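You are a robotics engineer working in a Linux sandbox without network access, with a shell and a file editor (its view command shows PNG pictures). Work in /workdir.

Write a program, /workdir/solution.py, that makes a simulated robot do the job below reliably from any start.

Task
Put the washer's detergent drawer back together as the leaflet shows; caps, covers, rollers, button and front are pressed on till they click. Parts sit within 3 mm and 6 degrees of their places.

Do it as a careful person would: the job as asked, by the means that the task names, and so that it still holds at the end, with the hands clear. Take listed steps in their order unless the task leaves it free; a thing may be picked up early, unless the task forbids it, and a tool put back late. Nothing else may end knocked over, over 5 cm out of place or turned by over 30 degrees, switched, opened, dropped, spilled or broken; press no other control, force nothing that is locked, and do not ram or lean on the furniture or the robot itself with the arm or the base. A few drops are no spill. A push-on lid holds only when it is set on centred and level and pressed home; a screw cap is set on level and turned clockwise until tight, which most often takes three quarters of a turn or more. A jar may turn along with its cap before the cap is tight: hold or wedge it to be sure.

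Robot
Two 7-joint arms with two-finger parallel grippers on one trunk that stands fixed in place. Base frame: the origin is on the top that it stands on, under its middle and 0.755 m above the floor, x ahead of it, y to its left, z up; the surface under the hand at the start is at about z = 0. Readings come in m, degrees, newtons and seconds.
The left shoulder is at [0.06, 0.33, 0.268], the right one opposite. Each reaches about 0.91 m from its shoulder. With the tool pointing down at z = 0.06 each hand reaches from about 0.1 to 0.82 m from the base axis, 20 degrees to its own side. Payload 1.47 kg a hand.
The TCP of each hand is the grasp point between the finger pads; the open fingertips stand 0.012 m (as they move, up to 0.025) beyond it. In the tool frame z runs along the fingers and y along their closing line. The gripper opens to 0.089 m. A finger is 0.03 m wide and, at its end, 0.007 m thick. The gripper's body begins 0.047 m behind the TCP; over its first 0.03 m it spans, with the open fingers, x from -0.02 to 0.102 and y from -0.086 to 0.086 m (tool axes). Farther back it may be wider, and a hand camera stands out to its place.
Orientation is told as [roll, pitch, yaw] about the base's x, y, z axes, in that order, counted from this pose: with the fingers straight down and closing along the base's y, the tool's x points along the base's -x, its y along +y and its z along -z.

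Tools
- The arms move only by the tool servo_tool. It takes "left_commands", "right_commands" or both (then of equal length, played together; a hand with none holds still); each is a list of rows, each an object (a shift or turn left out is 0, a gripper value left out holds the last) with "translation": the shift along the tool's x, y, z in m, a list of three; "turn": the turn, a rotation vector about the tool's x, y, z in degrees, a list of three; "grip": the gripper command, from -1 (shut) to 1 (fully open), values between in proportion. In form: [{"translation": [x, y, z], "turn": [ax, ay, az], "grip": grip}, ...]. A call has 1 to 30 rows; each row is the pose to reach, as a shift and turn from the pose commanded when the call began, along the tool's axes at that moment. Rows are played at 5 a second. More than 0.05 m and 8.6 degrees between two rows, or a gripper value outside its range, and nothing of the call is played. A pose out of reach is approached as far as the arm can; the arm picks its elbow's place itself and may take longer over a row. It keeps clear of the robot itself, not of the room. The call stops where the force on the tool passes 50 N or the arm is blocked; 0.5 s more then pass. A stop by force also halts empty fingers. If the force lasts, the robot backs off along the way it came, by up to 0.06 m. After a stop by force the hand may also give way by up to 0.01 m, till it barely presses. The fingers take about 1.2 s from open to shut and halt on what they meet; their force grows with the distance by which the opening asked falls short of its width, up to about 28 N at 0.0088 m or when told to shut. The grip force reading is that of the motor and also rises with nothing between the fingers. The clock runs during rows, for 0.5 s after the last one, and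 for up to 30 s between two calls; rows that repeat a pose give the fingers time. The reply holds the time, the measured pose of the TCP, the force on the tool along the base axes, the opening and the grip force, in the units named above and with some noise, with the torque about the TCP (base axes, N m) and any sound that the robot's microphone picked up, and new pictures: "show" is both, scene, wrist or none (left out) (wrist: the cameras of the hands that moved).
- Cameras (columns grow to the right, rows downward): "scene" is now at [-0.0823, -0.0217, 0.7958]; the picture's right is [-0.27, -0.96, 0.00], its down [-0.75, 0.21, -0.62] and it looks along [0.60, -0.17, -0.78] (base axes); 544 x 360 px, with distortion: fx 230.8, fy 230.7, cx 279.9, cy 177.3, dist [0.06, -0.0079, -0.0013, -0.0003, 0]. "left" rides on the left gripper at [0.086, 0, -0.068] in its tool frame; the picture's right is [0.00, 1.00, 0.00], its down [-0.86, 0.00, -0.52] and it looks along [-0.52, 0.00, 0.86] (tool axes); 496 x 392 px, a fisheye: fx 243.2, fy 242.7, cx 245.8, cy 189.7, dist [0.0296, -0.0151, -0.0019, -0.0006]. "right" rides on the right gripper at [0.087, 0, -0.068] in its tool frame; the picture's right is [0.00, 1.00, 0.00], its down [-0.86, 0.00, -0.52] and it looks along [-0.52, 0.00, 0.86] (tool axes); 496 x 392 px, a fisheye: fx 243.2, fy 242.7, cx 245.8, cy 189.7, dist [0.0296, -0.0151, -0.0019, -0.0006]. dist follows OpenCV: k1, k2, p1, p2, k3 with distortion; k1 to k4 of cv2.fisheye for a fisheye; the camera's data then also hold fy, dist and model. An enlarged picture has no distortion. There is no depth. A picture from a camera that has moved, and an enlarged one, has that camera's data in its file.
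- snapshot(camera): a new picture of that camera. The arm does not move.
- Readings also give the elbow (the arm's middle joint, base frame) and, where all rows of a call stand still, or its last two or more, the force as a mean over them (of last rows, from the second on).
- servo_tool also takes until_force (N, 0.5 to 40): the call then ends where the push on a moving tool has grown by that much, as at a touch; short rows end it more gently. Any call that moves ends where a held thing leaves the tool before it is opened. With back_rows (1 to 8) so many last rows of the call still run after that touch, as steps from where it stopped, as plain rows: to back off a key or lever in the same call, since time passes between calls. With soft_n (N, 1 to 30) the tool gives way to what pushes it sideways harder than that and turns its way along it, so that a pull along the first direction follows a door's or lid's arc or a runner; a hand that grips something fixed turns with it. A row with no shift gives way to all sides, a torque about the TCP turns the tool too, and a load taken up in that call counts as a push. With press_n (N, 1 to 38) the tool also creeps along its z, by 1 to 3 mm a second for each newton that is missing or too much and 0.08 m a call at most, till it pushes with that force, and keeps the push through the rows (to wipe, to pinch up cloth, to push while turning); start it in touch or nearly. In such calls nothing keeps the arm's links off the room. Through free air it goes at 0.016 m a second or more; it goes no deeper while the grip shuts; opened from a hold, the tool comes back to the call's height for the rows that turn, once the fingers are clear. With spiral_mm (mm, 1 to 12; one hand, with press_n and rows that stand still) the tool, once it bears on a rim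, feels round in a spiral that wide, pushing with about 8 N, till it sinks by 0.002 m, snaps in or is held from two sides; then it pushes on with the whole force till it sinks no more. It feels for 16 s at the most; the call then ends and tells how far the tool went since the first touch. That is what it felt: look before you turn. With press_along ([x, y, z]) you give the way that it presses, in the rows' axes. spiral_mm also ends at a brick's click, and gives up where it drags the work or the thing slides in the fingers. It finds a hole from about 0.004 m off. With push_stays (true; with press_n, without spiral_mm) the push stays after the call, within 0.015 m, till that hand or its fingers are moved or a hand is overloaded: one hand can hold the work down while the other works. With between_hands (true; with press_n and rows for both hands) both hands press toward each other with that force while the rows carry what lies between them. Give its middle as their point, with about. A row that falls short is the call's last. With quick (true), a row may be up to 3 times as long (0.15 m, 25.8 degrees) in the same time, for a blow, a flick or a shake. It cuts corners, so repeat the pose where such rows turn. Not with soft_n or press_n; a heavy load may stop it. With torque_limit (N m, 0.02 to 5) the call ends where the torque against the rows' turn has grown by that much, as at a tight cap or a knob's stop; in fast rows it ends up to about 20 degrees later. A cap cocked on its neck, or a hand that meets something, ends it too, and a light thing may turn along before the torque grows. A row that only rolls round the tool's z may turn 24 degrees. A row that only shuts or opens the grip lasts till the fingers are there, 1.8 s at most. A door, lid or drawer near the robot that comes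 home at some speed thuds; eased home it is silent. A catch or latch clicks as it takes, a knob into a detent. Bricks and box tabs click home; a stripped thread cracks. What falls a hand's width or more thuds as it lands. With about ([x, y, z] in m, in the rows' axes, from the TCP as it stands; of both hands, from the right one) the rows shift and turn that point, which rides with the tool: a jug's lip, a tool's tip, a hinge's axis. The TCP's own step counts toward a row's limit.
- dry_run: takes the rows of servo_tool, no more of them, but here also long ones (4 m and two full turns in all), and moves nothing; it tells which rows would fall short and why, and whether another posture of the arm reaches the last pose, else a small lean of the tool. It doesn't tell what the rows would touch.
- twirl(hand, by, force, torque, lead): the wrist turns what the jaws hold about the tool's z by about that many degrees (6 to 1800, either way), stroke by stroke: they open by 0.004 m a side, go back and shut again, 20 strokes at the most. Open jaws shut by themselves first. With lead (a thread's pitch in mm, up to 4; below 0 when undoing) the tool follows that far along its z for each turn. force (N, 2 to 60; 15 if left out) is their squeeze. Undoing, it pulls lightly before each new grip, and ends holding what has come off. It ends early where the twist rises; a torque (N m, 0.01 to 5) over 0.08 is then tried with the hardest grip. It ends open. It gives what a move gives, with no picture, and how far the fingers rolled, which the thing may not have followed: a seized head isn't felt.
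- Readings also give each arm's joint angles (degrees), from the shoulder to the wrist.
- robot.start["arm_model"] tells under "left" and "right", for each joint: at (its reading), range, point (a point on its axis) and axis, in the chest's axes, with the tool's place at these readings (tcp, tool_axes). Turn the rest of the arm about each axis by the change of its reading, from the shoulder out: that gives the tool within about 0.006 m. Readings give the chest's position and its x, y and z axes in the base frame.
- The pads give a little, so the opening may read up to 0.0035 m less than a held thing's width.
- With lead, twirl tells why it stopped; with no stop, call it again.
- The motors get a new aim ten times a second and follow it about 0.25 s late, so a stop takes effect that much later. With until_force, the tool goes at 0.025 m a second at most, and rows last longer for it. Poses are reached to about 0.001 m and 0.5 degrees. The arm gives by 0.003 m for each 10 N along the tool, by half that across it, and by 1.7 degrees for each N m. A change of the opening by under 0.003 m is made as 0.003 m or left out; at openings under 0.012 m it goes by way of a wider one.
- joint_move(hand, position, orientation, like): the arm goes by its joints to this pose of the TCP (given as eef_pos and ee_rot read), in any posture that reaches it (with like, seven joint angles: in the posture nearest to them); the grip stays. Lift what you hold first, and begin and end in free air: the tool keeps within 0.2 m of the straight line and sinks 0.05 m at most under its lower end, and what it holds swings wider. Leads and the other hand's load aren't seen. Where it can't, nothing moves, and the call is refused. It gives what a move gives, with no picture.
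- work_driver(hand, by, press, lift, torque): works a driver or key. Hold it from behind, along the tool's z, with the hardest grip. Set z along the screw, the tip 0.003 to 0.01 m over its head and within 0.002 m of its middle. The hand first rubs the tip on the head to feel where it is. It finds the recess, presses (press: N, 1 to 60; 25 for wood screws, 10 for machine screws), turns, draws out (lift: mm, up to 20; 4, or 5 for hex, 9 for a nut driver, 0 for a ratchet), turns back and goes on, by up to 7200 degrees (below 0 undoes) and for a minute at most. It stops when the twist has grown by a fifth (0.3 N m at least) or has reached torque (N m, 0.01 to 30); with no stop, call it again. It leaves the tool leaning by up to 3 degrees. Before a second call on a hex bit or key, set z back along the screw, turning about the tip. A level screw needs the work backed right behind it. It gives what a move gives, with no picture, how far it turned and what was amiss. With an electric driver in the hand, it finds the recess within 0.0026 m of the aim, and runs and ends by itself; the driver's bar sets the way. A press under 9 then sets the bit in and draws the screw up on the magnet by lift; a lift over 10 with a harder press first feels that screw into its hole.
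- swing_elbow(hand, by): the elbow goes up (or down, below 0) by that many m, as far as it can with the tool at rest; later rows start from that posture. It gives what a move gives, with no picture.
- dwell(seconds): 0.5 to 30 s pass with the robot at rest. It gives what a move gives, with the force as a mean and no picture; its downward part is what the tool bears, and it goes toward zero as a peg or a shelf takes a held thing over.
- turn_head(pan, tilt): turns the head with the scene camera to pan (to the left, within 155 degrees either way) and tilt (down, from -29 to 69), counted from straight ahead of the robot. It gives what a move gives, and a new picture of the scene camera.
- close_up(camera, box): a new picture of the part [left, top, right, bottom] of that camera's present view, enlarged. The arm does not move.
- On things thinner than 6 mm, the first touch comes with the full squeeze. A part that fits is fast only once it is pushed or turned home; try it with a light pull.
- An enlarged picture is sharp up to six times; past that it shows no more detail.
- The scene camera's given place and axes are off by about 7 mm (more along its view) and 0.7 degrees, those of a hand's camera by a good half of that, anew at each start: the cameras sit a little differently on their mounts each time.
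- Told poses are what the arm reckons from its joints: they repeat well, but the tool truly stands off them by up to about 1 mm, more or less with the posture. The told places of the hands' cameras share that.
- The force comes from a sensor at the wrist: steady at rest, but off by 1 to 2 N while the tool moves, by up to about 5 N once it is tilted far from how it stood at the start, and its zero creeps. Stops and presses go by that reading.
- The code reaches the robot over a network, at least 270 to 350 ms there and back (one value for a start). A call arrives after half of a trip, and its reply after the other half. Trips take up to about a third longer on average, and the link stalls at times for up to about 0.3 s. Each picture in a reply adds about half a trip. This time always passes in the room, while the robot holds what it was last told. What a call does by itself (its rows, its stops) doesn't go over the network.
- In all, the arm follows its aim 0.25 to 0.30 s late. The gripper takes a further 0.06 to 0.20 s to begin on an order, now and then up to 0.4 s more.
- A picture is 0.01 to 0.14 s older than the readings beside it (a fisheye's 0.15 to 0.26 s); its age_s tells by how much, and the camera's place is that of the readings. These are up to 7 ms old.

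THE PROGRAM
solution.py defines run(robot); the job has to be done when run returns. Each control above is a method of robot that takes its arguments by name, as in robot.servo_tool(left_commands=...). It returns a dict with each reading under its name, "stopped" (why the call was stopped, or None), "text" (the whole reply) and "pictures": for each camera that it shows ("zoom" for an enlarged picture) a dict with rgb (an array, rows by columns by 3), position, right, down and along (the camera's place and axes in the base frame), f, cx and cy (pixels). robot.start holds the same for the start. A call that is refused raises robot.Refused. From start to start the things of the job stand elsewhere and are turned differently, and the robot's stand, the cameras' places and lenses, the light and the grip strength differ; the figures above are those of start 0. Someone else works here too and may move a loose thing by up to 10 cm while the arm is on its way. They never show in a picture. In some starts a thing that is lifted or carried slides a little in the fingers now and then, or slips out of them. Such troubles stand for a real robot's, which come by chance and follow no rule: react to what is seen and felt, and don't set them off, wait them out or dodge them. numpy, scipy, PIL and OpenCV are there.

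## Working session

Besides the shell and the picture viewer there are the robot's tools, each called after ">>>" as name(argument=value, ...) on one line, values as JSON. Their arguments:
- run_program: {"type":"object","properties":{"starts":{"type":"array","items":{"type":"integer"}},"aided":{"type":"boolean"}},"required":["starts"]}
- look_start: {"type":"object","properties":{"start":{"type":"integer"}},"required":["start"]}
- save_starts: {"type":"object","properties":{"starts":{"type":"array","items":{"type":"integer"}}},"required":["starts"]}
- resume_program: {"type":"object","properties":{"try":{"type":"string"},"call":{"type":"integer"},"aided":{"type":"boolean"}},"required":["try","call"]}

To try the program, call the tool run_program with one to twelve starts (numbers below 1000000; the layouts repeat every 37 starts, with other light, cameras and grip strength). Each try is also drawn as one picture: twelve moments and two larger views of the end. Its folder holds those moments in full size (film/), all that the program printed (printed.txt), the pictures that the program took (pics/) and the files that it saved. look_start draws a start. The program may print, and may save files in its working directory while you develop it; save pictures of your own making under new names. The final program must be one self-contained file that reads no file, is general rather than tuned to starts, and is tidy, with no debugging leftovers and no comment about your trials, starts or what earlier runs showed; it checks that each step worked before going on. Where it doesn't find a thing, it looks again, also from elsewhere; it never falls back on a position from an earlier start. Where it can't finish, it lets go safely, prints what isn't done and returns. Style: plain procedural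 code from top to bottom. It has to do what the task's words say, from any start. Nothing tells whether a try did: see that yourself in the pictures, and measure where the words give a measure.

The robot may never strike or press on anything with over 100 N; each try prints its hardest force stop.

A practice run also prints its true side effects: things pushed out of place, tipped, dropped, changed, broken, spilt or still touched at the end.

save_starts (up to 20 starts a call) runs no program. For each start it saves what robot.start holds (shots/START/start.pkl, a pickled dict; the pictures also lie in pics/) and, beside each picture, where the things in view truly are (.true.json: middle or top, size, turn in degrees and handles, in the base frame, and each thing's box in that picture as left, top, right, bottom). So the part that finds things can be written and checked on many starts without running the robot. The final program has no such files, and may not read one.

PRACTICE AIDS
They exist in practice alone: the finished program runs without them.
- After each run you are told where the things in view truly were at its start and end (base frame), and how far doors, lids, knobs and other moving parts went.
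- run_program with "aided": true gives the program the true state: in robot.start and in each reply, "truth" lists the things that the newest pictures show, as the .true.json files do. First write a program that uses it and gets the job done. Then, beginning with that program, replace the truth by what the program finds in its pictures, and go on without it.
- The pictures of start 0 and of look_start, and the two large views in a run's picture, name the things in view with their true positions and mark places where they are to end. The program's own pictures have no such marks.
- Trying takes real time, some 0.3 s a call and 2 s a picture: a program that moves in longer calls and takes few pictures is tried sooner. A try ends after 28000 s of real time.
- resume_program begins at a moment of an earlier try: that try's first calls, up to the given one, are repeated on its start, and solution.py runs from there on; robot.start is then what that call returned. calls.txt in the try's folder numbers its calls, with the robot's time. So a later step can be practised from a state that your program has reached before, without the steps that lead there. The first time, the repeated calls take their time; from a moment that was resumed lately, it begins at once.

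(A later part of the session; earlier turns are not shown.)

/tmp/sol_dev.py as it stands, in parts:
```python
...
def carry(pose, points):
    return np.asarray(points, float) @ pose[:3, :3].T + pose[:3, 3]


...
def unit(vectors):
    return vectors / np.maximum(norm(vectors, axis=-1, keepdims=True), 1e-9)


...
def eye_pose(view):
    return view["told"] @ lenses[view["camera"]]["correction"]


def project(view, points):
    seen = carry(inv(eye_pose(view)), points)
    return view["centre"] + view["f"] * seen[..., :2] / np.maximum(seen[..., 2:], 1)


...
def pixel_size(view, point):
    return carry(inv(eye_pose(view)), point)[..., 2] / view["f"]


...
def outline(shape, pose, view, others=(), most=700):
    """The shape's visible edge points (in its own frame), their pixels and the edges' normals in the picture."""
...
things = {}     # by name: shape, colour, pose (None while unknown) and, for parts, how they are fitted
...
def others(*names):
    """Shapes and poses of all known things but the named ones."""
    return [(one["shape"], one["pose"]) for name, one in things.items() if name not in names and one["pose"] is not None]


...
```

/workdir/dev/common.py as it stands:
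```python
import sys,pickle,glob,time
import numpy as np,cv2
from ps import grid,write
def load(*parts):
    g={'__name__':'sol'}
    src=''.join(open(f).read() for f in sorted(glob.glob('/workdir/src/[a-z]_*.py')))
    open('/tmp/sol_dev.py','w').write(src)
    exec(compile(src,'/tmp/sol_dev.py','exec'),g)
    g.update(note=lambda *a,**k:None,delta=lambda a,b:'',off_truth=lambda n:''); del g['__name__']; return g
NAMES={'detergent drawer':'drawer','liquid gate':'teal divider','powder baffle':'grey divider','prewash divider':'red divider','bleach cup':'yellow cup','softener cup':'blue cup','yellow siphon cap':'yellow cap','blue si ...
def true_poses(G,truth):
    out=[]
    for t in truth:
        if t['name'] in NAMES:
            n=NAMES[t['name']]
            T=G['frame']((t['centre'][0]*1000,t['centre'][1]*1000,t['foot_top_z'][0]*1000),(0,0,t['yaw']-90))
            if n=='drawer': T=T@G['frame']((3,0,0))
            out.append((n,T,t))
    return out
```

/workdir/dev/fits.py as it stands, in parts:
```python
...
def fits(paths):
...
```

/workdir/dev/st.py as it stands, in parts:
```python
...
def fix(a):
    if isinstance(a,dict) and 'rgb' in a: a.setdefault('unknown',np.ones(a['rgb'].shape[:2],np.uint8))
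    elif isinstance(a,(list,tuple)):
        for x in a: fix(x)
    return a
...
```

```bash
cd /workdir; cp solution.py dev/solution_036.py; ls runs/036_start2020 | head -20; cat runs/036_start2020/printed.txt | head; cat > dev/verify.py <<'EOF'
import numpy as np,sys
# per line: start, then x y z yaw (mm, deg) of drawer, gate, baffle, prewash, bleach, softener, ycap, ycover, roller, bcap, bcover, roller, button, front
SEATS=[(20,0,34,180),(-70,0,34,180),(-55,-53,34,180),(46,-53,30,360),(46,53,30,360),(18,-53,43,0),(68,-53,62,180),(-116,59,31,0),(18,53,43,0),(68,53,62,180),(-116,59,31,0),(-65,53,48,0),(112,0,40,360)]
for l in sys.stdin:
    s,*v=l.split(); v=np.array(v,float).reshape(-1,4); a=np.radians(v[0,3]-90); R=np.array([[np.cos(a),-np.sin(a)],[np.sin(a),np.cos(a)]]); o=v[0,:2]+3*R[:,0]
    d=[];t=[]
    for (x,y,z,rep),p in zip(SEATS,v[1:]):
        q=(p[:2]-o)@R
        if x==-116: q[1]=abs(q[1])
        d.append(np.linalg.norm(np.r_[q-[x,y],p[2]-z])); t.append(abs((p[3]-v[0,3]+rep/2)%rep-rep/2) if rep else 0)
    print(s,'worst %.1f mm %.0f deg'%(max(d),max(t)),'z',np.abs(v[1:,2]-[s[2] for s in SEATS]).max())
EOF
python3 dev/verify.py <<'EOF'
2001 577 -137 24 101 600 -132 34 101 511 -149 34 100 536 -199 34 100 635 -180 30 100 615 -75 30 101 607 -185 43 83 656 -176 62 100 477 -216 31 0 587 -80 43 0 637 -71 62 101 455 -100 31 0 507 -96 48 0 690 -116 40 101
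2006 529 -171 24 100 552 -167 34 100 463 -182 34 100 487 -232 34 99 587 -215 30 100 568 -110 30 100 559 -220 43 0 608 -212 62 100 428 -248 31 0 541 -115 43 0 590 -107 62 99 408 -132 31 0 459 -129 48 0 643 -151 40 100
2010 510 -150 24 95 533 -149 34 95 443 -156 34 95 463 -207 34 95 563 -199 30 95 554 -93 30 95 535 -201 43 0 585 -197 62 95 402 -219 31 0 526 -96 43 0 576 -91 62 95 392 -101 31 0 443 -103 48 0 624 -140 40 95
2012 540 -227 24 80 563 -231 34 80 474 -216 34 80 479 -270 34 80 579 -288 30 80 597 -183 30 80 552 -283 43 0 601 -292 62 80 439 -150 31 0 569 -178 43 0 618 -187 62 80 418 -266 31 0 488 -164 48 0 653 -247 40 80
2014 535 -259 24 70 557 -267 34 70 472 -236 34 70 468 -291 34 70 563 -325 30 70 599 -225 30 70 537 -315 43 0 584 -333 62 70 409 -276 31 0 573 -215 43 0 620 -232 62 70 449 -165 31 0 495 -188 48 0 643 -298 40 70
2017 523 -227 24 90 546 -226 34 90 456 -227 34 90 471 -279 34 90 571 -280 30 90 572 -174 30 90 543 -280 43 0 593 -280 62 90 410 -285 31 0 544 -174 43 0 594 -174 62 90 410 -167 31 0 461 -174 48 0 638 -227 40 90
2019 522 -215 24 105 544 -208 34 106 457 -233 34 106 486 -280 34 105 583 -254 30 105 554 -151 30 106 556 -261 43 0 604 -248 62 105 397 -188 31 0 528 -159 43 0 576 -145 62 106 428 -302 31 0 448 -180 48 0 633 -184 40 105
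2020 587 -191 24 82 610 -194 34 82 521 -182 34 82 529 -236 34 82 628 -250 30 82 642 -145 30 82 600 -246 43 0 650 -253 62 82 483 -117 31 0 615 -142 43 0 664 -148 62 82 467 -234 31 0 533 -130 48 0 701 -207 40 82
2023 534 -201 24 87 557 -202 34 -93 467 -197 34 87 479 -251 34 87 580 -256 30 87 585 -150 30 87 552 -255 43 0 602 -257 62 86 418 -254 31 0 557 -149 43 0 607 -152 62 87 424 -136 31 0 475 -144 48 0 648 -207 40 87
2027 521 -203 24 95 544 -201 34 95 454 -209 34 95 474 -260 34 95 574 -252 30 94 564 -146 30 95 546 -254 43 0 596 -250 62 94 413 -272 31 0 537 -148 43 0 586 -144 62 95 403 -154 31 0 455 -156 48 0 635 -193 40 95
2029 574 -256 24 80 597 -259 34 80 508 -244 34 80 513 -298 34 80 612 -316 30 80 631 -212 30 80 585 -311 43 0 634 -320 62 79 452 -294 31 0 603 -208 43 0 652 -216 62 80 473 -178 31 0 522 -193 48 0 687 -276 40 80
2033 557 -236 24 92 581 -236 34 92 490 -239 34 92 507 -291 34 92 608 -288 30 92 605 -183 30 92 580 -289 43 0 630 -288 62 92 446 -299 31 0 577 -183 43 0 627 -182 62 92 443 -181 31 0 494 -185 48 0 672 -233 40 92
EOF
```

```text
calls.txt
film
film.png
pics
printed.txt
solution.py
yellow cap: stopped in row 9 (right hand): the held thing left the tool; the commanded pose is now the measured one
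The drawer is back together.
2001 worst 1.3 mm 1 deg z 0.0
2006 worst 1.1 mm 1 deg z 0.0
2010 worst 1.0 mm 0 deg z 0.0
2012 worst 1.1 mm 0 deg z 0.0
2014 worst 1.5 mm 0 deg z 0.0
2017 worst 1.0 mm 0 deg z 0.0
2019 worst 1.6 mm 1 deg z 0.0
2020 worst 1.0 mm 0 deg z 0.0
2023 worst 1.0 mm 1 deg z 0.0
2027 worst 1.2 mm 1 deg z 0.0
2029 worst 1.3 mm 1 deg z 0.0
2033 worst 1.9 mm 0 deg z 0.0
```

View /workdir/runs/036_start2020/film.png

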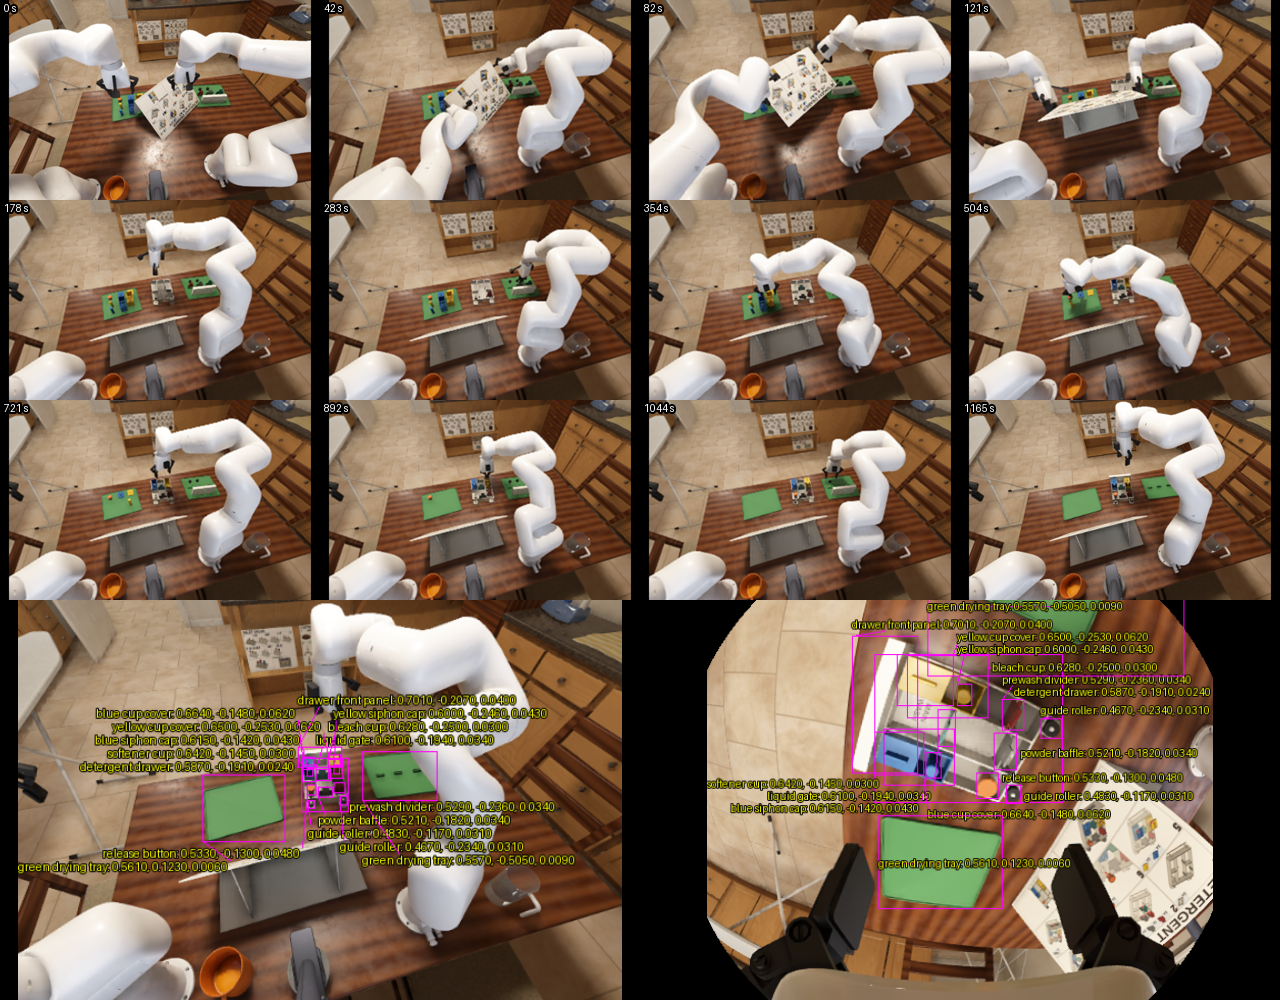

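View /workdir/runs/036_start2023/film.png

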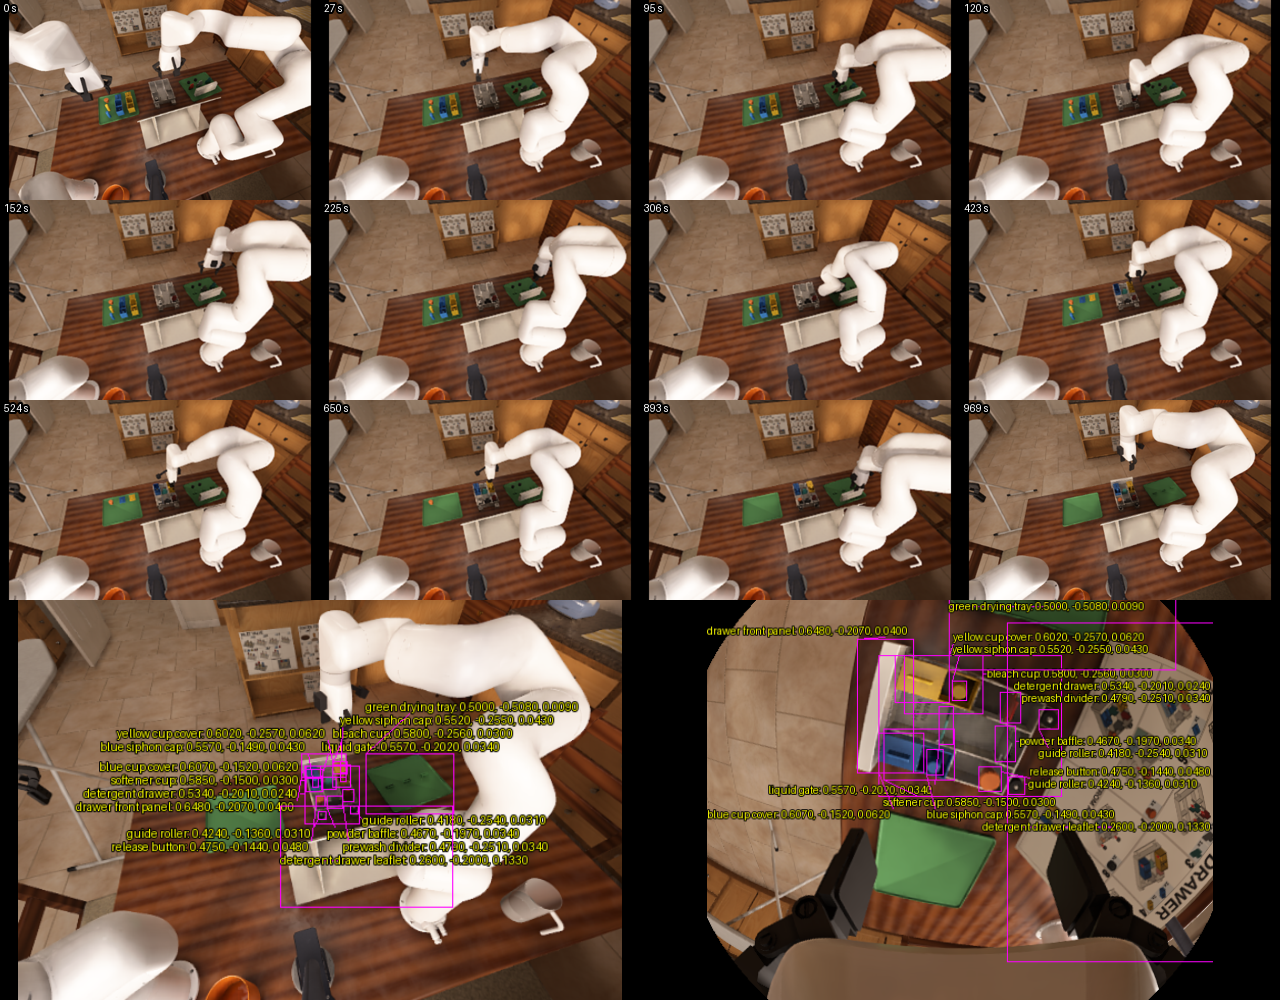

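```bash
cd /workdir/dev; cat > t_dv.py <<'EOF'
from fits import *
from st import fix
best_={}
for p in sorted(glob.glob('../runs/033_start*/calls.pkl')):
    for f in fits([p]):
        n=f['name']
        if 'divider' in n and not f['held'] and f['seen']>0.6:
            for v in fix(f['views']):
                if v['camera']!='right': continue
                mid=carry(f['pose'],(0,0,30)); e=carry(inv(f['pose']),eye_pose(v)[:3,3])-[0,0,30]
                side=np.sign((f['pose'][:3,0]@X))*np.sign(e[0]); vis=len(outline(things[n]['shape'],f['pose'],v,others(n))[0])
                q=abs(unit(e)[0])/pixel_size(v,mid)*vis
                if q>best_.get((n,side),(0,))[0]:
                    u=project(v,mid[None])[0].astype(int); h=int(45/pixel_size(v,mid)); im=cv2.copyMakeBorder(v['rgb'],h,h,h,h,0)[u[1]:u[1]+2*h,u[0]:u[0]+2*h]
                    best_[(n,side)]=(q,cv2.resize(np.clip(im*1.5,0,255).astype(np.uint8),(380,380),interpolation=cv2.INTER_CUBIC))
print(sorted(best_))
cv2.imwrite('a.png',np.vstack([np.hstack([best_[(n+' divider',s)][1] for n in ('red','grey','teal')]) for s in (-1,1)])[...,::-1])
EOF
python3 t_dv.py; ls /workdir/start0/pics; python3 - <<'EOF'
import json,glob
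for p in glob.glob('/workdir/shots/0/pics/*scene*.true.json')[:1]:
    d=json.load(open(p))
    for t in (d if isinstance(d,list) else d.get('things',d)):
        if 'gate' in str(t)[:80] or 'front' in str(t)[:80]: print(t)
EOF
```

```text
[('grey divider', np.float64(-1.0)), ('grey divider', np.float64(1.0)), ('red divider', np.float64(-1.0)), ('red divider', np.float64(1.0)), ('teal divider', np.float64(-1.0)), ('teal divider', np.float64(1.0))]
000_left.json
000_left.png
000_right.json
000_right.png
000_scene.json
000_scene.png
{'name': 'liquid gate', 'centre': [0.506, -0.534, 0.035], 'size': [0.054, 0.003, 0.06], 'yaw': 91.0, 'tilt': 0, 'foot_top_z': [0.005, 0.065], 'box': [347, 155, 360, 166]}
{'name': 'drawer front panel', 'centre': [0.436, -0.461, 0.04], 'size': [0.176, 0.022, 0.07], 'yaw': 91.0, 'tilt': 0, 'foot_top_z': [0.005, 0.075], 'box': [324, 163, 368, 186]}
```

View /workdir/dev/a.png

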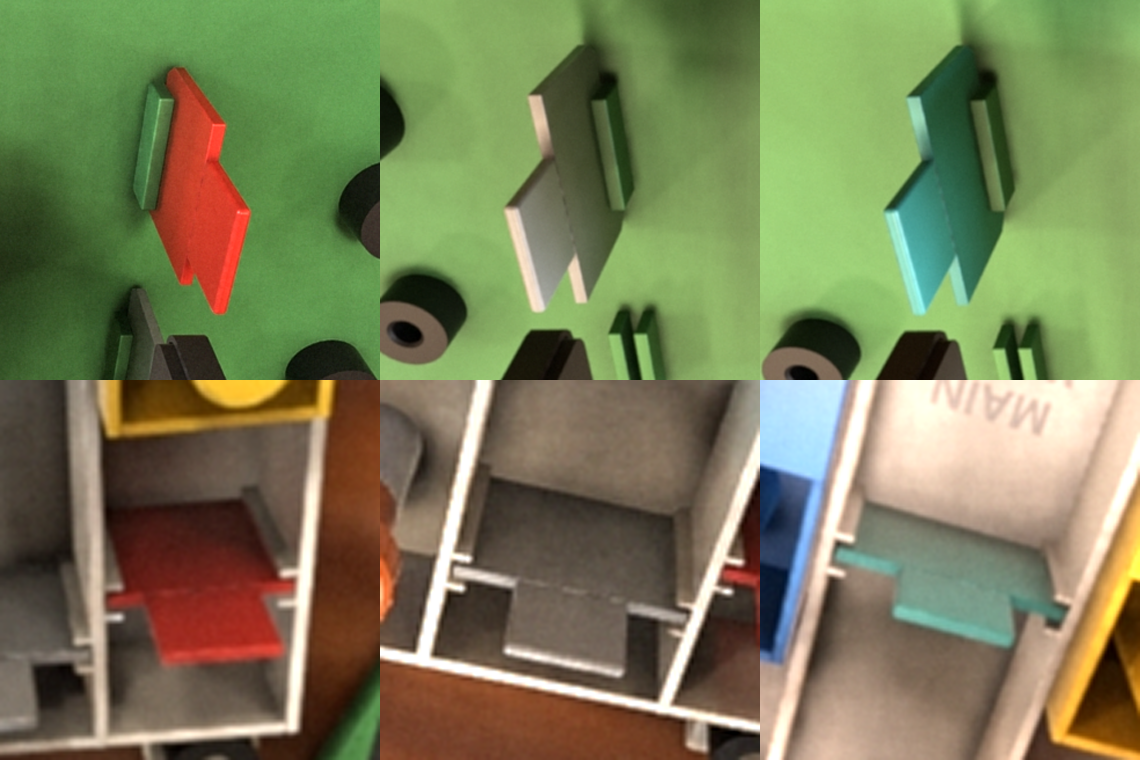

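>>> run_program(starts=[2997,3001,3006,3010,3012,3014,3017,3021,3023,3030,3031,3033])

```text
start 2997: the program ran to its end; ended at 1119 s after 522 calls; force stops 0; side effects: none; picture: runs/037_start2997/film.png
truly, at the start (base frame, m): detergent drawer middle [0.535, -0.169, 0.024], turned 110.0 degrees; liquid gate middle [0.506, -0.534, 0.035], turned 91.0 degrees; powder baffle middle [0.504, -0.454, 0.035], turned 91.0 degrees; prewash divider middle [0.502, -0.379, 0.035], turned 91.0 degrees; bleach cup middle [0.475, 0.06, 0.031], turned 90.0 degrees; softener cup middle [0.475, 0.133, 0.031], turned 90.0 degrees; yellow siphon cap middle [0.493, 0.207, 0.036], turned 90.0 degrees; yellow cup cover middle [0.578, 0.064, 0.018], turned 90.0 degrees; guide roller middle [0.569, -0.46, 0.012], turned 91.0 degrees; blue siphon cap middle [0.437, 0.207, 0.036], turned 90.0 degrees; blue cup cover middle [0.578, 0.137, 0.018], turned 90.0 degrees; guide roller middle [0.567, -0.396, 0.012], turned 91.0 degrees; release button middle [0.57, 0.215, 0.019], turned 90.0 degrees; drawer front panel middle [0.436, -0.461, 0.04], turned 91.0 degrees; detergent drawer leaflet middle [0.26, -0.142, 0.133], turned 90.0 degrees; green drying tray middle [0.51, 0.145, 0.006], turned 90.0 degrees
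truly, at the end (base frame, m): detergent drawer middle [0.54, -0.167, 0.024], turned 110.0 degrees; liquid gate middle [0.562, -0.159, 0.034], turned 110.0 degrees; powder baffle middle [0.477, -0.19, 0.034], turned 110.0 degrees; prewash divider middle [0.509, -0.234, 0.034], turned 110.0 degrees; bleach cup middle [0.604, -0.2, 0.03], turned 110.0 degrees; softener cup middle [0.568, -0.1, 0.03], turned 110.0 degrees; yellow siphon cap middle [0.578, -0.209, 0.043], turned 73.0 degrees; yellow cup cover middle [0.625, -0.192, 0.062], turned 110.0 degrees; guide roller middle [0.454, -0.261, 0.031], turned 124.0 degrees; blue siphon cap middle [0.542, -0.11, 0.043], turned 87.0 degrees; blue cup cover middle [0.588, -0.093, 0.062], turned 110.0 degrees; guide roller middle [0.414, -0.15, 0.031], turned 115.0 degrees; release button middle [0.464, -0.138, 0.048], turned 135.0 degrees; drawer front panel middle [0.648, -0.128, 0.04], turned 110.0 degrees; detergent drawer leaflet middle [0.26, -0.142, 0.133], turned 90.0 degrees; green drying tray middle [0.502, -0.459, 0.009], turned 91.0 degrees
grey divider: stopped in row 5 (right hand): the held thing left the tool; the commanded pose is now the measured one
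grey divider: stopped in row 9 (right hand): the held thing left the tool; the commanded pose is now the measured one
blue cap: stopped in row 14 (right hand): the held thing left the tool; the commanded pose is now the measured one
The drawer is back together.

start 3001: the program ran to its end; ended at 741 s after 415 calls; force stops 0; side effects: none; picture: runs/037_start3001/film.png
truly, at the start (base frame, m): detergent drawer middle [0.509, -0.227, 0.024], turned 95.0 degrees; liquid gate middle [0.52, -0.635, 0.035], turned 86.0 degrees; powder baffle middle [0.525, -0.555, 0.035], turned 86.0 degrees; prewash divider middle [0.53, -0.48, 0.035], turned 86.0 degrees; bleach cup middle [0.475, -0.04, 0.031], turned 90.0 degrees; softener cup middle [0.475, 0.033, 0.031], turned 90.0 degrees; yellow siphon cap middle [0.493, 0.107, 0.036], turned 90.0 degrees; yellow cup cover middle [0.578, -0.036, 0.018], turned 90.0 degrees; guide roller middle [0.589, -0.567, 0.012], turned 86.0 degrees; blue siphon cap middle [0.437, 0.107, 0.036], turned 90.0 degrees; blue cup cover middle [0.578, 0.037, 0.018], turned 90.0 degrees; guide roller middle [0.594, -0.503, 0.012], turned 86.0 degrees; release button middle [0.57, 0.115, 0.019], turned 90.0 degrees; drawer front panel middle [0.457, -0.556, 0.04], turned 86.0 degrees; detergent drawer leaflet middle [0.26, -0.25, 0.133], turned 90.0 degrees; green drying tray middle [0.51, 0.045, 0.006], turned 90.0 degrees
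truly, at the end (base frame, m): detergent drawer middle [0.514, -0.227, 0.024], turned 95.0 degrees; liquid gate middle [0.537, -0.225, 0.034], turned 95.0 degrees; powder baffle middle [0.448, -0.233, 0.034], turned 95.0 degrees; prewash divider middle [0.468, -0.284, 0.034], turned 95.0 degrees; bleach cup middle [0.567, -0.276, 0.03], turned 95.0 degrees; softener cup middle [0.558, -0.17, 0.03], turned 95.0 degrees; yellow siphon cap middle [0.539, -0.278, 0.043], turned 49.0 degrees; yellow cup cover middle [0.589, -0.274, 0.062], turned 95.0 degrees; guide roller middle [0.407, -0.296, 0.031], turned 109.0 degrees; blue siphon cap middle [0.53, -0.173, 0.043], turned 60.0 degrees; blue cup cover middle [0.58, -0.168, 0.062], turned 95.0 degrees; guide roller middle [0.396, -0.178, 0.031], turned 104.0 degrees; release button middle [0.448, -0.179, 0.048], turned 77.0 degrees; drawer front panel middle [0.629, -0.216, 0.04], turned 95.0 degrees; detergent drawer leaflet middle [0.26, -0.25, 0.133], turned 90.0 degrees; green drying tray middle [0.51, 0.045, 0.006], turned 90.0 degrees
The drawer is back together.

start 3006: the program ran to its end; ended at 1400 s after 569 calls; force stops 0; side effects: none; picture: runs/037_start3006/film.png
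truly, at the start (base frame, m): detergent drawer middle [0.513, -0.169, 0.024], turned 78.0 degrees; liquid gate middle [0.515, -0.538, 0.035], turned 85.0 degrees; powder baffle middle [0.521, -0.458, 0.035], turned 85.0 degrees; prewash divider middle [0.527, -0.383, 0.035], turned 85.0 degrees; bleach cup middle [0.475, 0.06, 0.031], turned 90.0 degrees; softener cup middle [0.475, 0.133, 0.031], turned 90.0 degrees; yellow siphon cap middle [0.493, 0.207, 0.036], turned 90.0 degrees; yellow cup cover middle [0.578, 0.064, 0.018], turned 90.0 degrees; guide roller middle [0.586, -0.47, 0.012], turned 85.0 degrees; blue siphon cap middle [0.437, 0.207, 0.036], turned 90.0 degrees; blue cup cover middle [0.578, 0.137, 0.018], turned 90.0 degrees; guide roller middle [0.591, -0.407, 0.012], turned 85.0 degrees; release button middle [0.57, 0.215, 0.019], turned 90.0 degrees; drawer front panel middle [0.453, -0.458, 0.04], turned 85.0 degrees; green drying tray middle [0.51, 0.145, 0.006], turned 90.0 degrees; detergent drawer leaflet middle [0.257, -0.143, 0.133], turned 89.0 degrees
truly, at the end (base frame, m): detergent drawer middle [0.518, -0.171, 0.024], turned 78.0 degrees; liquid gate middle [0.54, -0.176, 0.034], turned 78.0 degrees; powder baffle middle [0.452, -0.157, 0.034], turned 78.0 degrees; prewash divider middle [0.456, -0.212, 0.034], turned 78.0 degrees; bleach cup middle [0.555, -0.233, 0.03], turned 78.0 degrees; softener cup middle [0.576, -0.129, 0.03], turned 78.0 degrees; yellow siphon cap middle [0.527, -0.227, 0.043], turned 63.0 degrees; yellow cup cover middle [0.576, -0.238, 0.062], turned 78.0 degrees; guide roller middle [0.395, -0.205, 0.031], turned 92.0 degrees; blue siphon cap middle [0.549, -0.123, 0.043], turned 77.0 degrees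; blue cup cover middle [0.598, -0.134, 0.062], turned 78.0 degrees; guide roller middle [0.42, -0.09, 0.031], turned 86.0 degrees; release button middle [0.468, -0.106, 0.048], turned 105.0 degrees; drawer front panel middle [0.63, -0.195, 0.04], turned 78.0 degrees; green drying tray middle [0.521, -0.463, 0.009], turned 85.0 degrees; detergent drawer leaflet middle [0.257, -0.143, 0.133], turned 89.0 degrees
grey divider: stopped in row 7 (right hand): the held thing left the tool; the commanded pose is now the measured one
front: it isn't seen in its place
front: the drawer isn't where it was
front: the drawer isn't where it was
front: the drawer isn't where it was
front: the drawer isn't where it was
front: the drawer isn't where it was
front: the drawer isn't where it was
front: the drawer isn't where it was
front: the drawer isn't where it was
front: the drawer isn't where it was
front: the drawer isn't where it was
front: the drawer isn't where it was
Not fitted: front

start 3010: the program ran to its end; ended at 802 s after 415 calls; force stops 0; side effects: none; picture: runs/037_start3010/film.png
truly, at the start (base frame, m): detergent drawer middle [0.513, -0.163, 0.024], turned 99.0 degrees; liquid gate middle [0.515, -0.521, 0.035], turned 88.0 degrees; powder baffle middle [0.517, -0.441, 0.035], turned 88.0 degrees; prewash divider middle [0.519, -0.366, 0.035], turned 88.0 degrees; bleach cup middle [0.475, 0.06, 0.031], turned 90.0 degrees; softener cup middle [0.475, 0.133, 0.031], turned 90.0 degrees; yellow siphon cap middle [0.493, 0.207, 0.036], turned 90.0 degrees; yellow cup cover middle [0.578, 0.064, 0.018], turned 90.0 degrees; guide roller middle [0.582, -0.45, 0.012], turned 88.0 degrees; blue siphon cap middle [0.437, 0.207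, 0.036], turned 90.0 degrees; blue cup cover middle [0.578, 0.137, 0.018], turned 90.0 degrees; guide roller middle [0.584, -0.386, 0.012], turned 88.0 degrees; release button middle [0.57, 0.215, 0.019], turned 90.0 degrees; drawer front panel middle [0.449, -0.444, 0.04], turned 88.0 degrees; detergent drawer leaflet middle [0.26, -0.15, 0.133], turned 90.0 degrees; green drying tray middle [0.51, 0.145, 0.006], turned 90.0 degrees
truly, at the end (base frame, m): detergent drawer middle [0.518, -0.163, 0.024], turned 100.0 degrees; liquid gate middle [0.54, -0.159, 0.034], turned 100.0 degrees; powder baffle middle [0.452, -0.175, 0.034], turned 100.0 degrees; prewash divider middle [0.476, -0.224, 0.034], turned 100.0 degrees; bleach cup middle [0.574, -0.206, 0.03], turned 100.0 degrees; softener cup middle [0.557, -0.102, 0.03], turned 100.0 degrees; yellow siphon cap middle [0.547, -0.211, 0.043], turned 86.0 degrees; yellow cup cover middle [0.596, -0.202, 0.062], turned 100.0 degrees; guide roller middle [0.417, -0.241, 0.031], turned 100.0 degrees; blue siphon cap middle [0.529, -0.107, 0.043], turned 66.0 degrees; blue cup cover middle [0.578, -0.098, 0.062], turned 100.0 degrees; guide roller middle [0.396, -0.125, 0.031], turned 100.0 degrees; release button middle [0.447, -0.122, 0.048], turned 131.0 degrees; drawer front panel middle [0.631, -0.142, 0.04], turned 100.0 degrees; detergent drawer leaflet middle [0.26, -0.15, 0.133], turned 90.0 degrees; green drying tray middle [0.517, -0.446, 0.009], turned 88.0 degrees
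The drawer is back together.

start 3012: the program ran to its end; ended at 776 s after 415 calls; force stops 0; side effects: none; picture: runs/037_start3012/film.png
truly, at the start (base frame, m): detergent drawer middle [0.519, -0.216, 0.024], turned 101.0 degrees; liquid gate middle [0.511, -0.589, 0.035], turned 79.0 degrees; powder baffle middle [0.526, -0.511, 0.035], turned 79.0 degrees; prewash divider middle [0.54, -0.437, 0.035], turned 79.0 degrees; bleach cup middle [0.475, 0.01, 0.031], turned 90.0 degrees; softener cup middle [0.475, 0.083, 0.031], turned 90.0 degrees; yellow siphon cap middle [0.493, 0.157, 0.036], turned 90.0 degrees; yellow cup cover middle [0.578, 0.014, 0.018], turned 90.0 degrees; guide roller middle [0.589, -0.53, 0.012], turned 79.0 degrees; blue siphon cap middle [0.437, 0.157, 0.036], turned 90.0 degrees; blue cup cover middle [0.578, 0.087, 0.018], turned 90.0 degrees; guide roller middle [0.601, -0.467, 0.012], turned 79.0 degrees; release button middle [0.57, 0.165, 0.019], turned 90.0 degrees; drawer front panel middle [0.459, -0.503, 0.04], turned 79.0 degrees; detergent drawer leaflet middle [0.26, -0.2, 0.133], turned 90.0 degrees; green drying tray middle [0.51, 0.095, 0.006], turned 90.0 degrees
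truly, at the end (base frame, m): detergent drawer middle [0.524, -0.213, 0.024], turned 100.0 degrees; liquid gate middle [0.547, -0.21, 0.034], turned 100.0 degrees; powder baffle middle [0.458, -0.225, 0.034], turned 100.0 degrees; prewash divider middle [0.482, -0.274, 0.034], turned 100.0 degrees; bleach cup middle [0.581, -0.257, 0.03], turned 100.0 degrees; softener cup middle [0.563, -0.153, 0.03], turned 100.0 degrees; yellow siphon cap middle [0.554, -0.262, 0.043], turned 51.0 degrees; yellow cup cover middle [0.603, -0.253, 0.062], turned 100.0 degrees; guide roller middle [0.423, -0.291, 0.031], turned 107.0 degrees; blue siphon cap middle [0.535, -0.158, 0.043], turned 70.0 degrees; blue cup cover middle [0.584, -0.149, 0.062], turned 100.0 degrees; guide roller middle [0.403, -0.175, 0.031], turned 102.0 degrees; release button middle [0.454, -0.172, 0.048], turned 127.0 degrees; drawer front panel middle [0.638, -0.193, 0.04], turned 100.0 degrees; detergent drawer leaflet middle [0.26, -0.2, 0.133], turned 90.0 degrees; green drying tray middle [0.526, -0.516, 0.009], turned 79.0 degrees
The drawer is back together.

start 3014: the program ran to its end; ended at 755 s after 413 calls; force stops 0; side effects: none; picture: runs/037_start3014/film.png
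truly, at the start (base frame, m): detergent drawer middle [0.535, -0.18, 0.024], turned 93.0 degrees; liquid gate middle [0.529, -0.594, 0.035], turned 93.0 degrees; powder baffle middle [0.525, -0.514, 0.035], turned 93.0 degrees; prewash divider middle [0.522, -0.439, 0.035], turned 93.0 degrees; bleach cup middle [0.475, 0.01, 0.031], turned 90.0 degrees; softener cup middle [0.475, 0.083, 0.031], turned 90.0 degrees; yellow siphon cap middle [0.493, 0.157, 0.036], turned 90.0 degrees; yellow cup cover middle [0.578, 0.014, 0.018], turned 90.0 degrees; guide roller middle [0.59, -0.518, 0.012], turned 93.0 degrees; blue siphon cap middle [0.437, 0.157, 0.036], turned 90.0 degrees; blue cup cover middle [0.578, 0.087, 0.018], turned 90.0 degrees; guide roller middle [0.587, -0.454, 0.012], turned 93.0 degrees; release button middle [0.57, 0.165, 0.019], turned 90.0 degrees; drawer front panel middle [0.457, -0.522, 0.04], turned 93.0 degrees; green drying tray middle [0.51, 0.095, 0.006], turned 90.0 degrees; detergent drawer leaflet middle [0.266, -0.202, 0.133], turned 89.0 degrees
truly, at the end (base frame, m): detergent drawer middle [0.54, -0.18, 0.024], turned 94.0 degrees; liquid gate middle [0.563, -0.178, 0.034], turned 94.0 degrees; powder baffle middle [0.474, -0.184, 0.034], turned 94.0 degrees; prewash divider middle [0.492, -0.235, 0.034], turned 94.0 degrees; bleach cup middle [0.593, -0.229, 0.03], turned 94.0 degrees; softener cup middle [0.586, -0.123, 0.03], turned 94.0 degrees; yellow siphon cap middle [0.565, -0.231, 0.043], turned 63.0 degrees; yellow cup cover middle [0.615, -0.228, 0.062], turned 94.0 degrees; guide roller middle [0.432, -0.246, 0.031], turned 114.0 degrees; blue siphon cap middle [0.558, -0.125, 0.043], turned 78.0 degrees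; blue cup cover middle [0.608, -0.122, 0.062], turned 94.0 degrees; guide roller middle [0.424, -0.128, 0.031], turned 105.0 degrees; release button middle [0.475, -0.131, 0.048], turned 127.0 degrees; drawer front panel middle [0.655, -0.172, 0.04], turned 94.0 degrees; detergent drawer leaflet middle [0.266, -0.202, 0.133], turned 89.0 degrees; green drying tray middle [0.51, 0.095, 0.006], turned 90.0 degrees
The drawer is back together.

start 3017: the program ran to its end; ended at 804 s after 432 calls; force stops 0; side effects: none; picture: runs/037_start3017/film.png
truly, at the start (base frame, m): detergent drawer middle [0.514, -0.179, 0.024], turned 83.0 degrees; liquid gate middle [0.511, -0.522, 0.035], turned 76.0 degrees; powder baffle middle [0.53, -0.445, 0.035], turned 76.0 degrees; prewash divider middle [0.548, -0.372, 0.035], turned 76.0 degrees; bleach cup middle [0.475, 0.06, 0.031], turned 90.0 degrees; softener cup middle [0.475, 0.133, 0.031], turned 90.0 degrees; yellow siphon cap middle [0.493, 0.207, 0.036], turned 90.0 degrees; yellow cup cover middle [0.578, 0.064, 0.018], turned 90.0 degrees; guide roller middle [0.591, -0.467, 0.012], turned 76.0 degrees; blue siphon cap middle [0.437, 0.207, 0.036], turned 90.0 degrees; blue cup cover middle [0.578, 0.137, 0.018], turned 90.0 degrees; guide roller middle [0.607, -0.405, 0.012], turned 76.0 degrees; release button middle [0.57, 0.215, 0.019], turned 90.0 degrees; drawer front panel middle [0.463, -0.433, 0.04], turned 76.0 degrees; detergent drawer leaflet middle [0.26, -0.15, 0.133], turned 90.0 degrees; green drying tray middle [0.529, -0.449, 0.009], turned 76.0 degrees
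truly, at the end (base frame, m): detergent drawer middle [0.52, -0.179, 0.024], turned 83.0 degrees; liquid gate middle [0.543, -0.183, 0.034], turned 83.0 degrees; powder baffle middle [0.453, -0.171, 0.034], turned 83.0 degrees; prewash divider middle [0.461, -0.226, 0.034], turned 83.0 degrees; bleach cup middle [0.561, -0.238, 0.03], turned 82.0 degrees; softener cup middle [0.575, -0.133, 0.03], turned 83.0 degrees; yellow siphon cap middle [0.534, -0.234, 0.043], turned 87.0 degrees; yellow cup cover middle [0.583, -0.241, 0.062], turned 82.0 degrees; guide roller middle [0.415, -0.107, 0.031], turned 90.0 degrees; blue siphon cap middle [0.547, -0.129, 0.043], turned 68.0 degrees; blue cup cover middle [0.597, -0.136, 0.062], turned 83.0 degrees; guide roller middle [0.4, -0.224, 0.031], turned 85.0 degrees; release button middle [0.465, -0.119, 0.048], turned 112.0 degrees; drawer front panel middle [0.634, -0.194, 0.04], turned 83.0 degrees; detergent drawer leaflet middle [0.26, -0.15, 0.133], turned 90.0 degrees; green drying tray middle [0.528, -0.449, 0.009], turned 76.0 degrees
front: it isn't seen in its place
The drawer is back together.

start 3021: the program ran to its end; ended at 904 s after 458 calls; force stops 0; side effects: none; picture: runs/037_start3021/film.png
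truly, at the start (base frame, m): liquid gate middle [0.565, -0.589, 0.035], turned 96.0 degrees; powder baffle middle [0.557, -0.509, 0.035], turned 96.0 degrees; prewash divider middle [0.55, -0.434, 0.035], turned 96.0 degrees; bleach cup middle [0.525, 0.01, 0.031], turned 90.0 degrees; softener cup middle [0.525, 0.083, 0.031], turned 90.0 degrees; yellow siphon cap middle [0.543, 0.157, 0.036], turned 90.0 degrees; yellow cup cover middle [0.628, 0.014, 0.018], turned 90.0 degrees; guide roller middle [0.623, -0.51, 0.012], turned 96.0 degrees; blue siphon cap middle [0.487, 0.157, 0.036], turned 90.0 degrees; blue cup cover middle [0.628, 0.087, 0.018], turned 90.0 degrees; guide roller middle [0.616, -0.446, 0.012], turned 96.0 degrees; release button middle [0.62, 0.165, 0.019], turned 90.0 degrees; drawer front panel middle [0.49, -0.521, 0.04], turned 96.0 degrees; detergent drawer leaflet middle [0.537, -0.174, 0.109], turned 122.0 degrees; green drying tray middle [0.558, -0.514, 0.009], turned 96.0 degrees; green drying tray middle [0.56, 0.095, 0.006], turned 90.0 degrees
truly, at the end (base frame, m): detergent drawer middle [0.591, -0.203, 0.024], turned 120.0 degrees; liquid gate middle [0.611, -0.192, 0.034], turned 120.0 degrees; powder baffle middle [0.533, -0.236, 0.034], turned 120.0 degrees; prewash divider middle [0.572, -0.275, 0.034], turned 120.0 degrees; bleach cup middle [0.659, -0.224, 0.03], turned 120.0 degrees; softener cup middle [0.607, -0.132, 0.03], turned 120.0 degrees; yellow siphon cap middle [0.635, -0.238, 0.043], turned 56.0 degrees; yellow cup cover middle [0.678, -0.213, 0.062], turned 120.0 degrees; guide roller middle [0.464, -0.208, 0.031], turned 138.0 degrees; blue siphon cap middle [0.583, -0.146, 0.043], turned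 76.0 degrees; blue cup cover middle [0.626, -0.121, 0.062], turned 120.0 degrees; guide roller middle [0.523, -0.311, 0.031], turned 125.0 degrees; release button middle [0.511, -0.188, 0.048], turned 106.0 degrees; drawer front panel middle [0.691, -0.146, 0.04], turned 120.0 degrees; green drying tray middle [0.557, -0.514, 0.009], turned 96.0 degrees; green drying tray middle [0.56, 0.095, 0.006], turned 90.0 degrees
The drawer is back together.

start 3023: the program ran to its end; ended at 1545 s after 646 calls; force stops 0; side effects: none; picture: runs/037_start3023/film.png
truly, at the start (base frame, m): detergent drawer middle [0.561, -0.17, 0.024], turned 88.0 degrees; liquid gate middle [0.553, -0.545, 0.035], turned 90.0 degrees; powder baffle middle [0.552, -0.465, 0.035], turned 90.0 degrees; prewash divider middle [0.552, -0.39, 0.035], turned 90.0 degrees; bleach cup middle [0.525, 0.06, 0.031], turned 90.0 degrees; softener cup middle [0.525, 0.133, 0.031], turned 90.0 degrees; yellow siphon cap middle [0.543, 0.207, 0.036], turned 90.0 degrees; yellow cup cover middle [0.628, 0.064, 0.018], turned 90.0 degrees; guide roller middle [0.617, -0.472, 0.012], turned 90.0 degrees; blue siphon cap middle [0.487, 0.207, 0.036], turned 90.0 degrees; blue cup cover middle [0.628, 0.137, 0.018], turned 90.0 degrees; guide roller middle [0.617, -0.408, 0.012], turned 90.0 degrees; release button middle [0.62, 0.215, 0.019], turned 90.0 degrees; drawer front panel middle [0.484, -0.471, 0.04], turned 90.0 degrees; detergent drawer leaflet middle [0.419, -0.144, 0.103], turned 109.0 degrees; green drying tray middle [0.56, 0.145, 0.006], turned 90.0 degrees
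truly, at the end (base frame, m): detergent drawer middle [0.565, -0.17, 0.024], turned 88.0 degrees; liquid gate middle [0.588, -0.171, 0.034], turned 88.0 degrees; powder baffle middle [0.498, -0.167, 0.034], turned -92.0 degrees; prewash divider middle [0.511, -0.22, 0.034], turned 87.0 degrees; bleach cup middle [0.613, -0.226, 0.03], turned 87.0 degrees; softener cup middle [0.616, -0.119, 0.03], turned 88.0 degrees; yellow siphon cap middle [0.585, -0.224, 0.043], turned 88.0 degrees; yellow cup cover middle [0.635, -0.227, 0.062], turned 87.0 degrees; guide roller middle [0.45, -0.224, 0.031], turned 117.0 degrees; blue siphon cap middle [0.588, -0.118, 0.043], turned 73.0 degrees; blue cup cover middle [0.638, -0.12, 0.062], turned 88.0 degrees; guide roller middle [0.455, -0.106, 0.031], turned 82.0 degrees; release button middle [0.505, -0.114, 0.048], turned 100.0 degrees; drawer front panel middle [0.68, -0.175, 0.04], turned 88.0 degrees; green drying tray middle [0.553, -0.47, 0.009], turned 90.0 degrees; detergent drawer leaflet middle [0.247, -0.004, 0.133], turned 93.0 degrees
grey divider: stopped in row 6 (right hand): the held thing left the tool; the commanded pose is now the measured one
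blue cup: stopped in row 6 (right hand): the held thing left the tool; the commanded pose is now the measured one
yellow cap: stopped in row 10 (right hand): the held thing left the tool; the commanded pose is now the measured one
right roller: stopped in row 4 (right hand): the held thing left the tool; the commanded pose is now the measured one
right roller: the fingers haven't got it properly
The drawer is back together.

start 3030: the program ran to its end; ended at 1149 s after 535 calls; force stops 0; side effects: none; picture: runs/037_start3030/film.png
truly, at the start (base frame, m): detergent drawer middle [0.573, -0.136, 0.024], turned 119.0 degrees; liquid gate middle [0.56, -0.54, 0.035], turned 97.0 degrees; powder baffle middle [0.551, -0.461, 0.035], turned 97.0 degrees; prewash divider middle [0.542, -0.386, 0.035], turned 97.0 degrees; bleach cup middle [0.525, 0.06, 0.031], turned 90.0 degrees; softener cup middle [0.525, 0.133, 0.031], turned 90.0 degrees; yellow siphon cap middle [0.543, 0.207, 0.036], turned 90.0 degrees; yellow cup cover middle [0.628, 0.064, 0.018], turned 90.0 degrees; guide roller middle [0.616, -0.46, 0.012], turned 97.0 degrees; blue siphon cap middle [0.487, 0.207, 0.036], turned 90.0 degrees; blue cup cover middle [0.628, 0.137, 0.018], turned 90.0 degrees; guide roller middle [0.609, -0.396, 0.012], turned 97.0 degrees; release button middle [0.62, 0.215, 0.019], turned 90.0 degrees; drawer front panel middle [0.484, -0.474, 0.04], turned 97.0 degrees; green drying tray middle [0.552, -0.466, 0.009], turned 97.0 degrees; detergent drawer leaflet middle [0.425, -0.146, 0.104], turned 109.0 degrees
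truly, at the end (base frame, m): detergent drawer middle [0.574, -0.134, 0.024], turned 119.0 degrees; liquid gate middle [0.594, -0.123, 0.034], turned 119.0 degrees; powder baffle middle [0.515, -0.166, 0.034], turned 119.0 degrees; prewash divider middle [0.554, -0.205, 0.034], turned 119.0 degrees; bleach cup middle [0.643, -0.156, 0.03], turned 119.0 degrees; softener cup middle [0.591, -0.064, 0.03], turned 119.0 degrees; yellow siphon cap middle [0.618, -0.17, 0.043], turned 102.0 degrees; yellow cup cover middle [0.662, -0.145, 0.062], turned 119.0 degrees; guide roller middle [0.446, -0.137, 0.031], turned 134.0 degrees; blue siphon cap middle [0.567, -0.077, 0.043], turned 73.0 degrees; blue cup cover middle [0.611, -0.053, 0.062], turned 119.0 degrees; guide roller middle [0.504, -0.24, 0.031], turned 134.0 degrees; release button middle [0.494, -0.118, 0.048], turned 133.0 degrees; drawer front panel middle [0.674, -0.078, 0.04], turned 119.0 degrees; green drying tray middle [0.56, 0.145, 0.006], turned 90.0 degrees; detergent drawer leaflet middle [0.24, -0.005, 0.133], turned 93.0 degrees
yellow cup: stopped in row 5 (right hand): the held thing left the tool; the commanded pose is now the measured one
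yellow cover: stopped in row 9 (right hand): the held thing left the tool; the commanded pose is now the measured one
yellow cover: stopped in row 9 (right hand): the held thing left the tool; the commanded pose is now the measured one
yellow cover: stopped in row 6 (right hand): the held thing left the tool; the commanded pose is now the measured one
The drawer is back together.

start 3031: the program ran to its end; ended at 974 s after 472 calls; force stops 0; side effects: none; picture: runs/037_start3031/film.png
truly, at the start (base frame, m): detergent drawer middle [0.584, -0.165, 0.024], turned 91.0 degrees; liquid gate middle [0.557, -0.533, 0.035], turned 91.0 degrees; powder baffle middle [0.555, -0.453, 0.035], turned 91.0 degrees; prewash divider middle [0.554, -0.378, 0.035], turned 91.0 degrees; bleach cup middle [0.525, 0.06, 0.031], turned 90.0 degrees; softener cup middle [0.525, 0.133, 0.031], turned 90.0 degrees; yellow siphon cap middle [0.543, 0.207, 0.036], turned 90.0 degrees; yellow cup cover middle [0.628, 0.064, 0.018], turned 90.0 degrees; guide roller middle [0.62, -0.459, 0.012], turned 91.0 degrees; blue siphon cap middle [0.487, 0.207, 0.036], turned 90.0 degrees; blue cup cover middle [0.628, 0.137, 0.018], turned 90.0 degrees; guide roller middle [0.619, -0.395, 0.012], turned 91.0 degrees; release button middle [0.62, 0.215, 0.019], turned 90.0 degrees; drawer front panel middle [0.487, -0.459, 0.04], turned 91.0 degrees; detergent drawer leaflet middle [0.421, -0.145, 0.103], turned 109.0 degrees; green drying tray middle [0.555, -0.458, 0.009], turned 91.0 degrees
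truly, at the end (base frame, m): detergent drawer middle [0.593, -0.163, 0.024], turned 91.0 degrees; liquid gate middle [0.616, -0.162, 0.034], turned 91.0 degrees; powder baffle middle [0.525, -0.165, 0.034], turned 91.0 degrees; prewash divider middle [0.542, -0.217, 0.034], turned 91.0 degrees; bleach cup middle [0.643, -0.214, 0.03], turned 91.0 degrees; softener cup middle [0.64, -0.109, 0.03], turned 91.0 degrees; yellow siphon cap middle [0.615, -0.215, 0.043], turned 72.0 degrees; yellow cup cover middle [0.665, -0.214, 0.062], turned 91.0 degrees; guide roller middle [0.481, -0.225, 0.031], turned 97.0 degrees; blue siphon cap middle [0.612, -0.109, 0.043], turned 80.0 degrees; blue cup cover middle [0.662, -0.108, 0.062], turned 91.0 degrees; guide roller middle [0.478, -0.107, 0.031], turned 105.0 degrees; release button middle [0.529, -0.112, 0.048], turned 102.0 degrees; drawer front panel middle [0.708, -0.16, 0.04], turned 91.0 degrees; green drying tray middle [0.555, -0.458, 0.009], turned 91.0 degrees; detergent drawer leaflet middle [0.252, -0.001, 0.133], turned 91.0 degrees
The drawer is back together.

start 3033: the program ran to its end; ended at 1335 s after 529 calls; force stops 0; side effects: none; picture: runs/037_start3033/film.png
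truly, at the start (base frame, m): detergent drawer middle [0.578, -0.233, 0.024], turned 81.0 degrees; liquid gate middle [0.566, -0.631, 0.035], turned 82.0 degrees; powder baffle middle [0.577, -0.552, 0.035], turned 82.0 degrees; prewash divider middle [0.587, -0.477, 0.035], turned 82.0 degrees; bleach cup middle [0.528, -0.039, 0.031], turned 90.0 degrees; softener cup middle [0.525, 0.033, 0.031], turned 90.0 degrees; yellow siphon cap middle [0.543, 0.107, 0.036], turned 90.0 degrees; yellow cup cover middle [0.628, -0.036, 0.018], turned 90.0 degrees; guide roller middle [0.641, -0.567, 0.012], turned 82.0 degrees; blue siphon cap middle [0.487, 0.107, 0.036], turned 90.0 degrees; blue cup cover middle [0.628, 0.037, 0.018], turned 90.0 degrees; guide roller middle [0.649, -0.504, 0.012], turned 82.0 degrees; release button middle [0.62, 0.115, 0.019], turned 90.0 degrees; drawer front panel middle [0.509, -0.547, 0.04], turned 82.0 degrees; detergent drawer leaflet middle [0.63, -0.225, 0.097], turned 105.0 degrees; green drying tray middle [0.56, 0.045, 0.006], turned 90.0 degrees
truly, at the end (base frame, m): detergent drawer middle [0.585, -0.233, 0.024], turned 81.0 degrees; liquid gate middle [0.608, -0.236, 0.034], turned 80.0 degrees; powder baffle middle [0.52, -0.221, 0.034], turned 81.0 degrees; prewash divider middle [0.526, -0.276, 0.034], turned 81.0 degrees; bleach cup middle [0.625, -0.292, 0.03], turned 80.0 degrees; softener cup middle [0.643, -0.188, 0.03], turned 81.0 degrees; yellow siphon cap middle [0.597, -0.288, 0.043], turned 68.0 degrees; yellow cup cover middle [0.647, -0.296, 0.062], turned 80.0 degrees; guide roller middle [0.464, -0.272, 0.031], turned 86.0 degrees; blue siphon cap middle [0.615, -0.184, 0.043], turned 68.0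 degrees; blue cup cover middle [0.665, -0.191, 0.062], turned 81.0 degrees; guide roller middle [0.484, -0.156, 0.031], turned 97.0 degrees; release button middle [0.533, -0.17, 0.048], turned 112.0 degrees; drawer front panel middle [0.699, -0.251, 0.04], turned 81.0 degrees; green drying tray middle [0.56, 0.045, 0.006], turned 90.0 degrees; green drying tray middle [0.576, -0.556, 0.009], turned 82.0 degrees
The drawer is back together.
```

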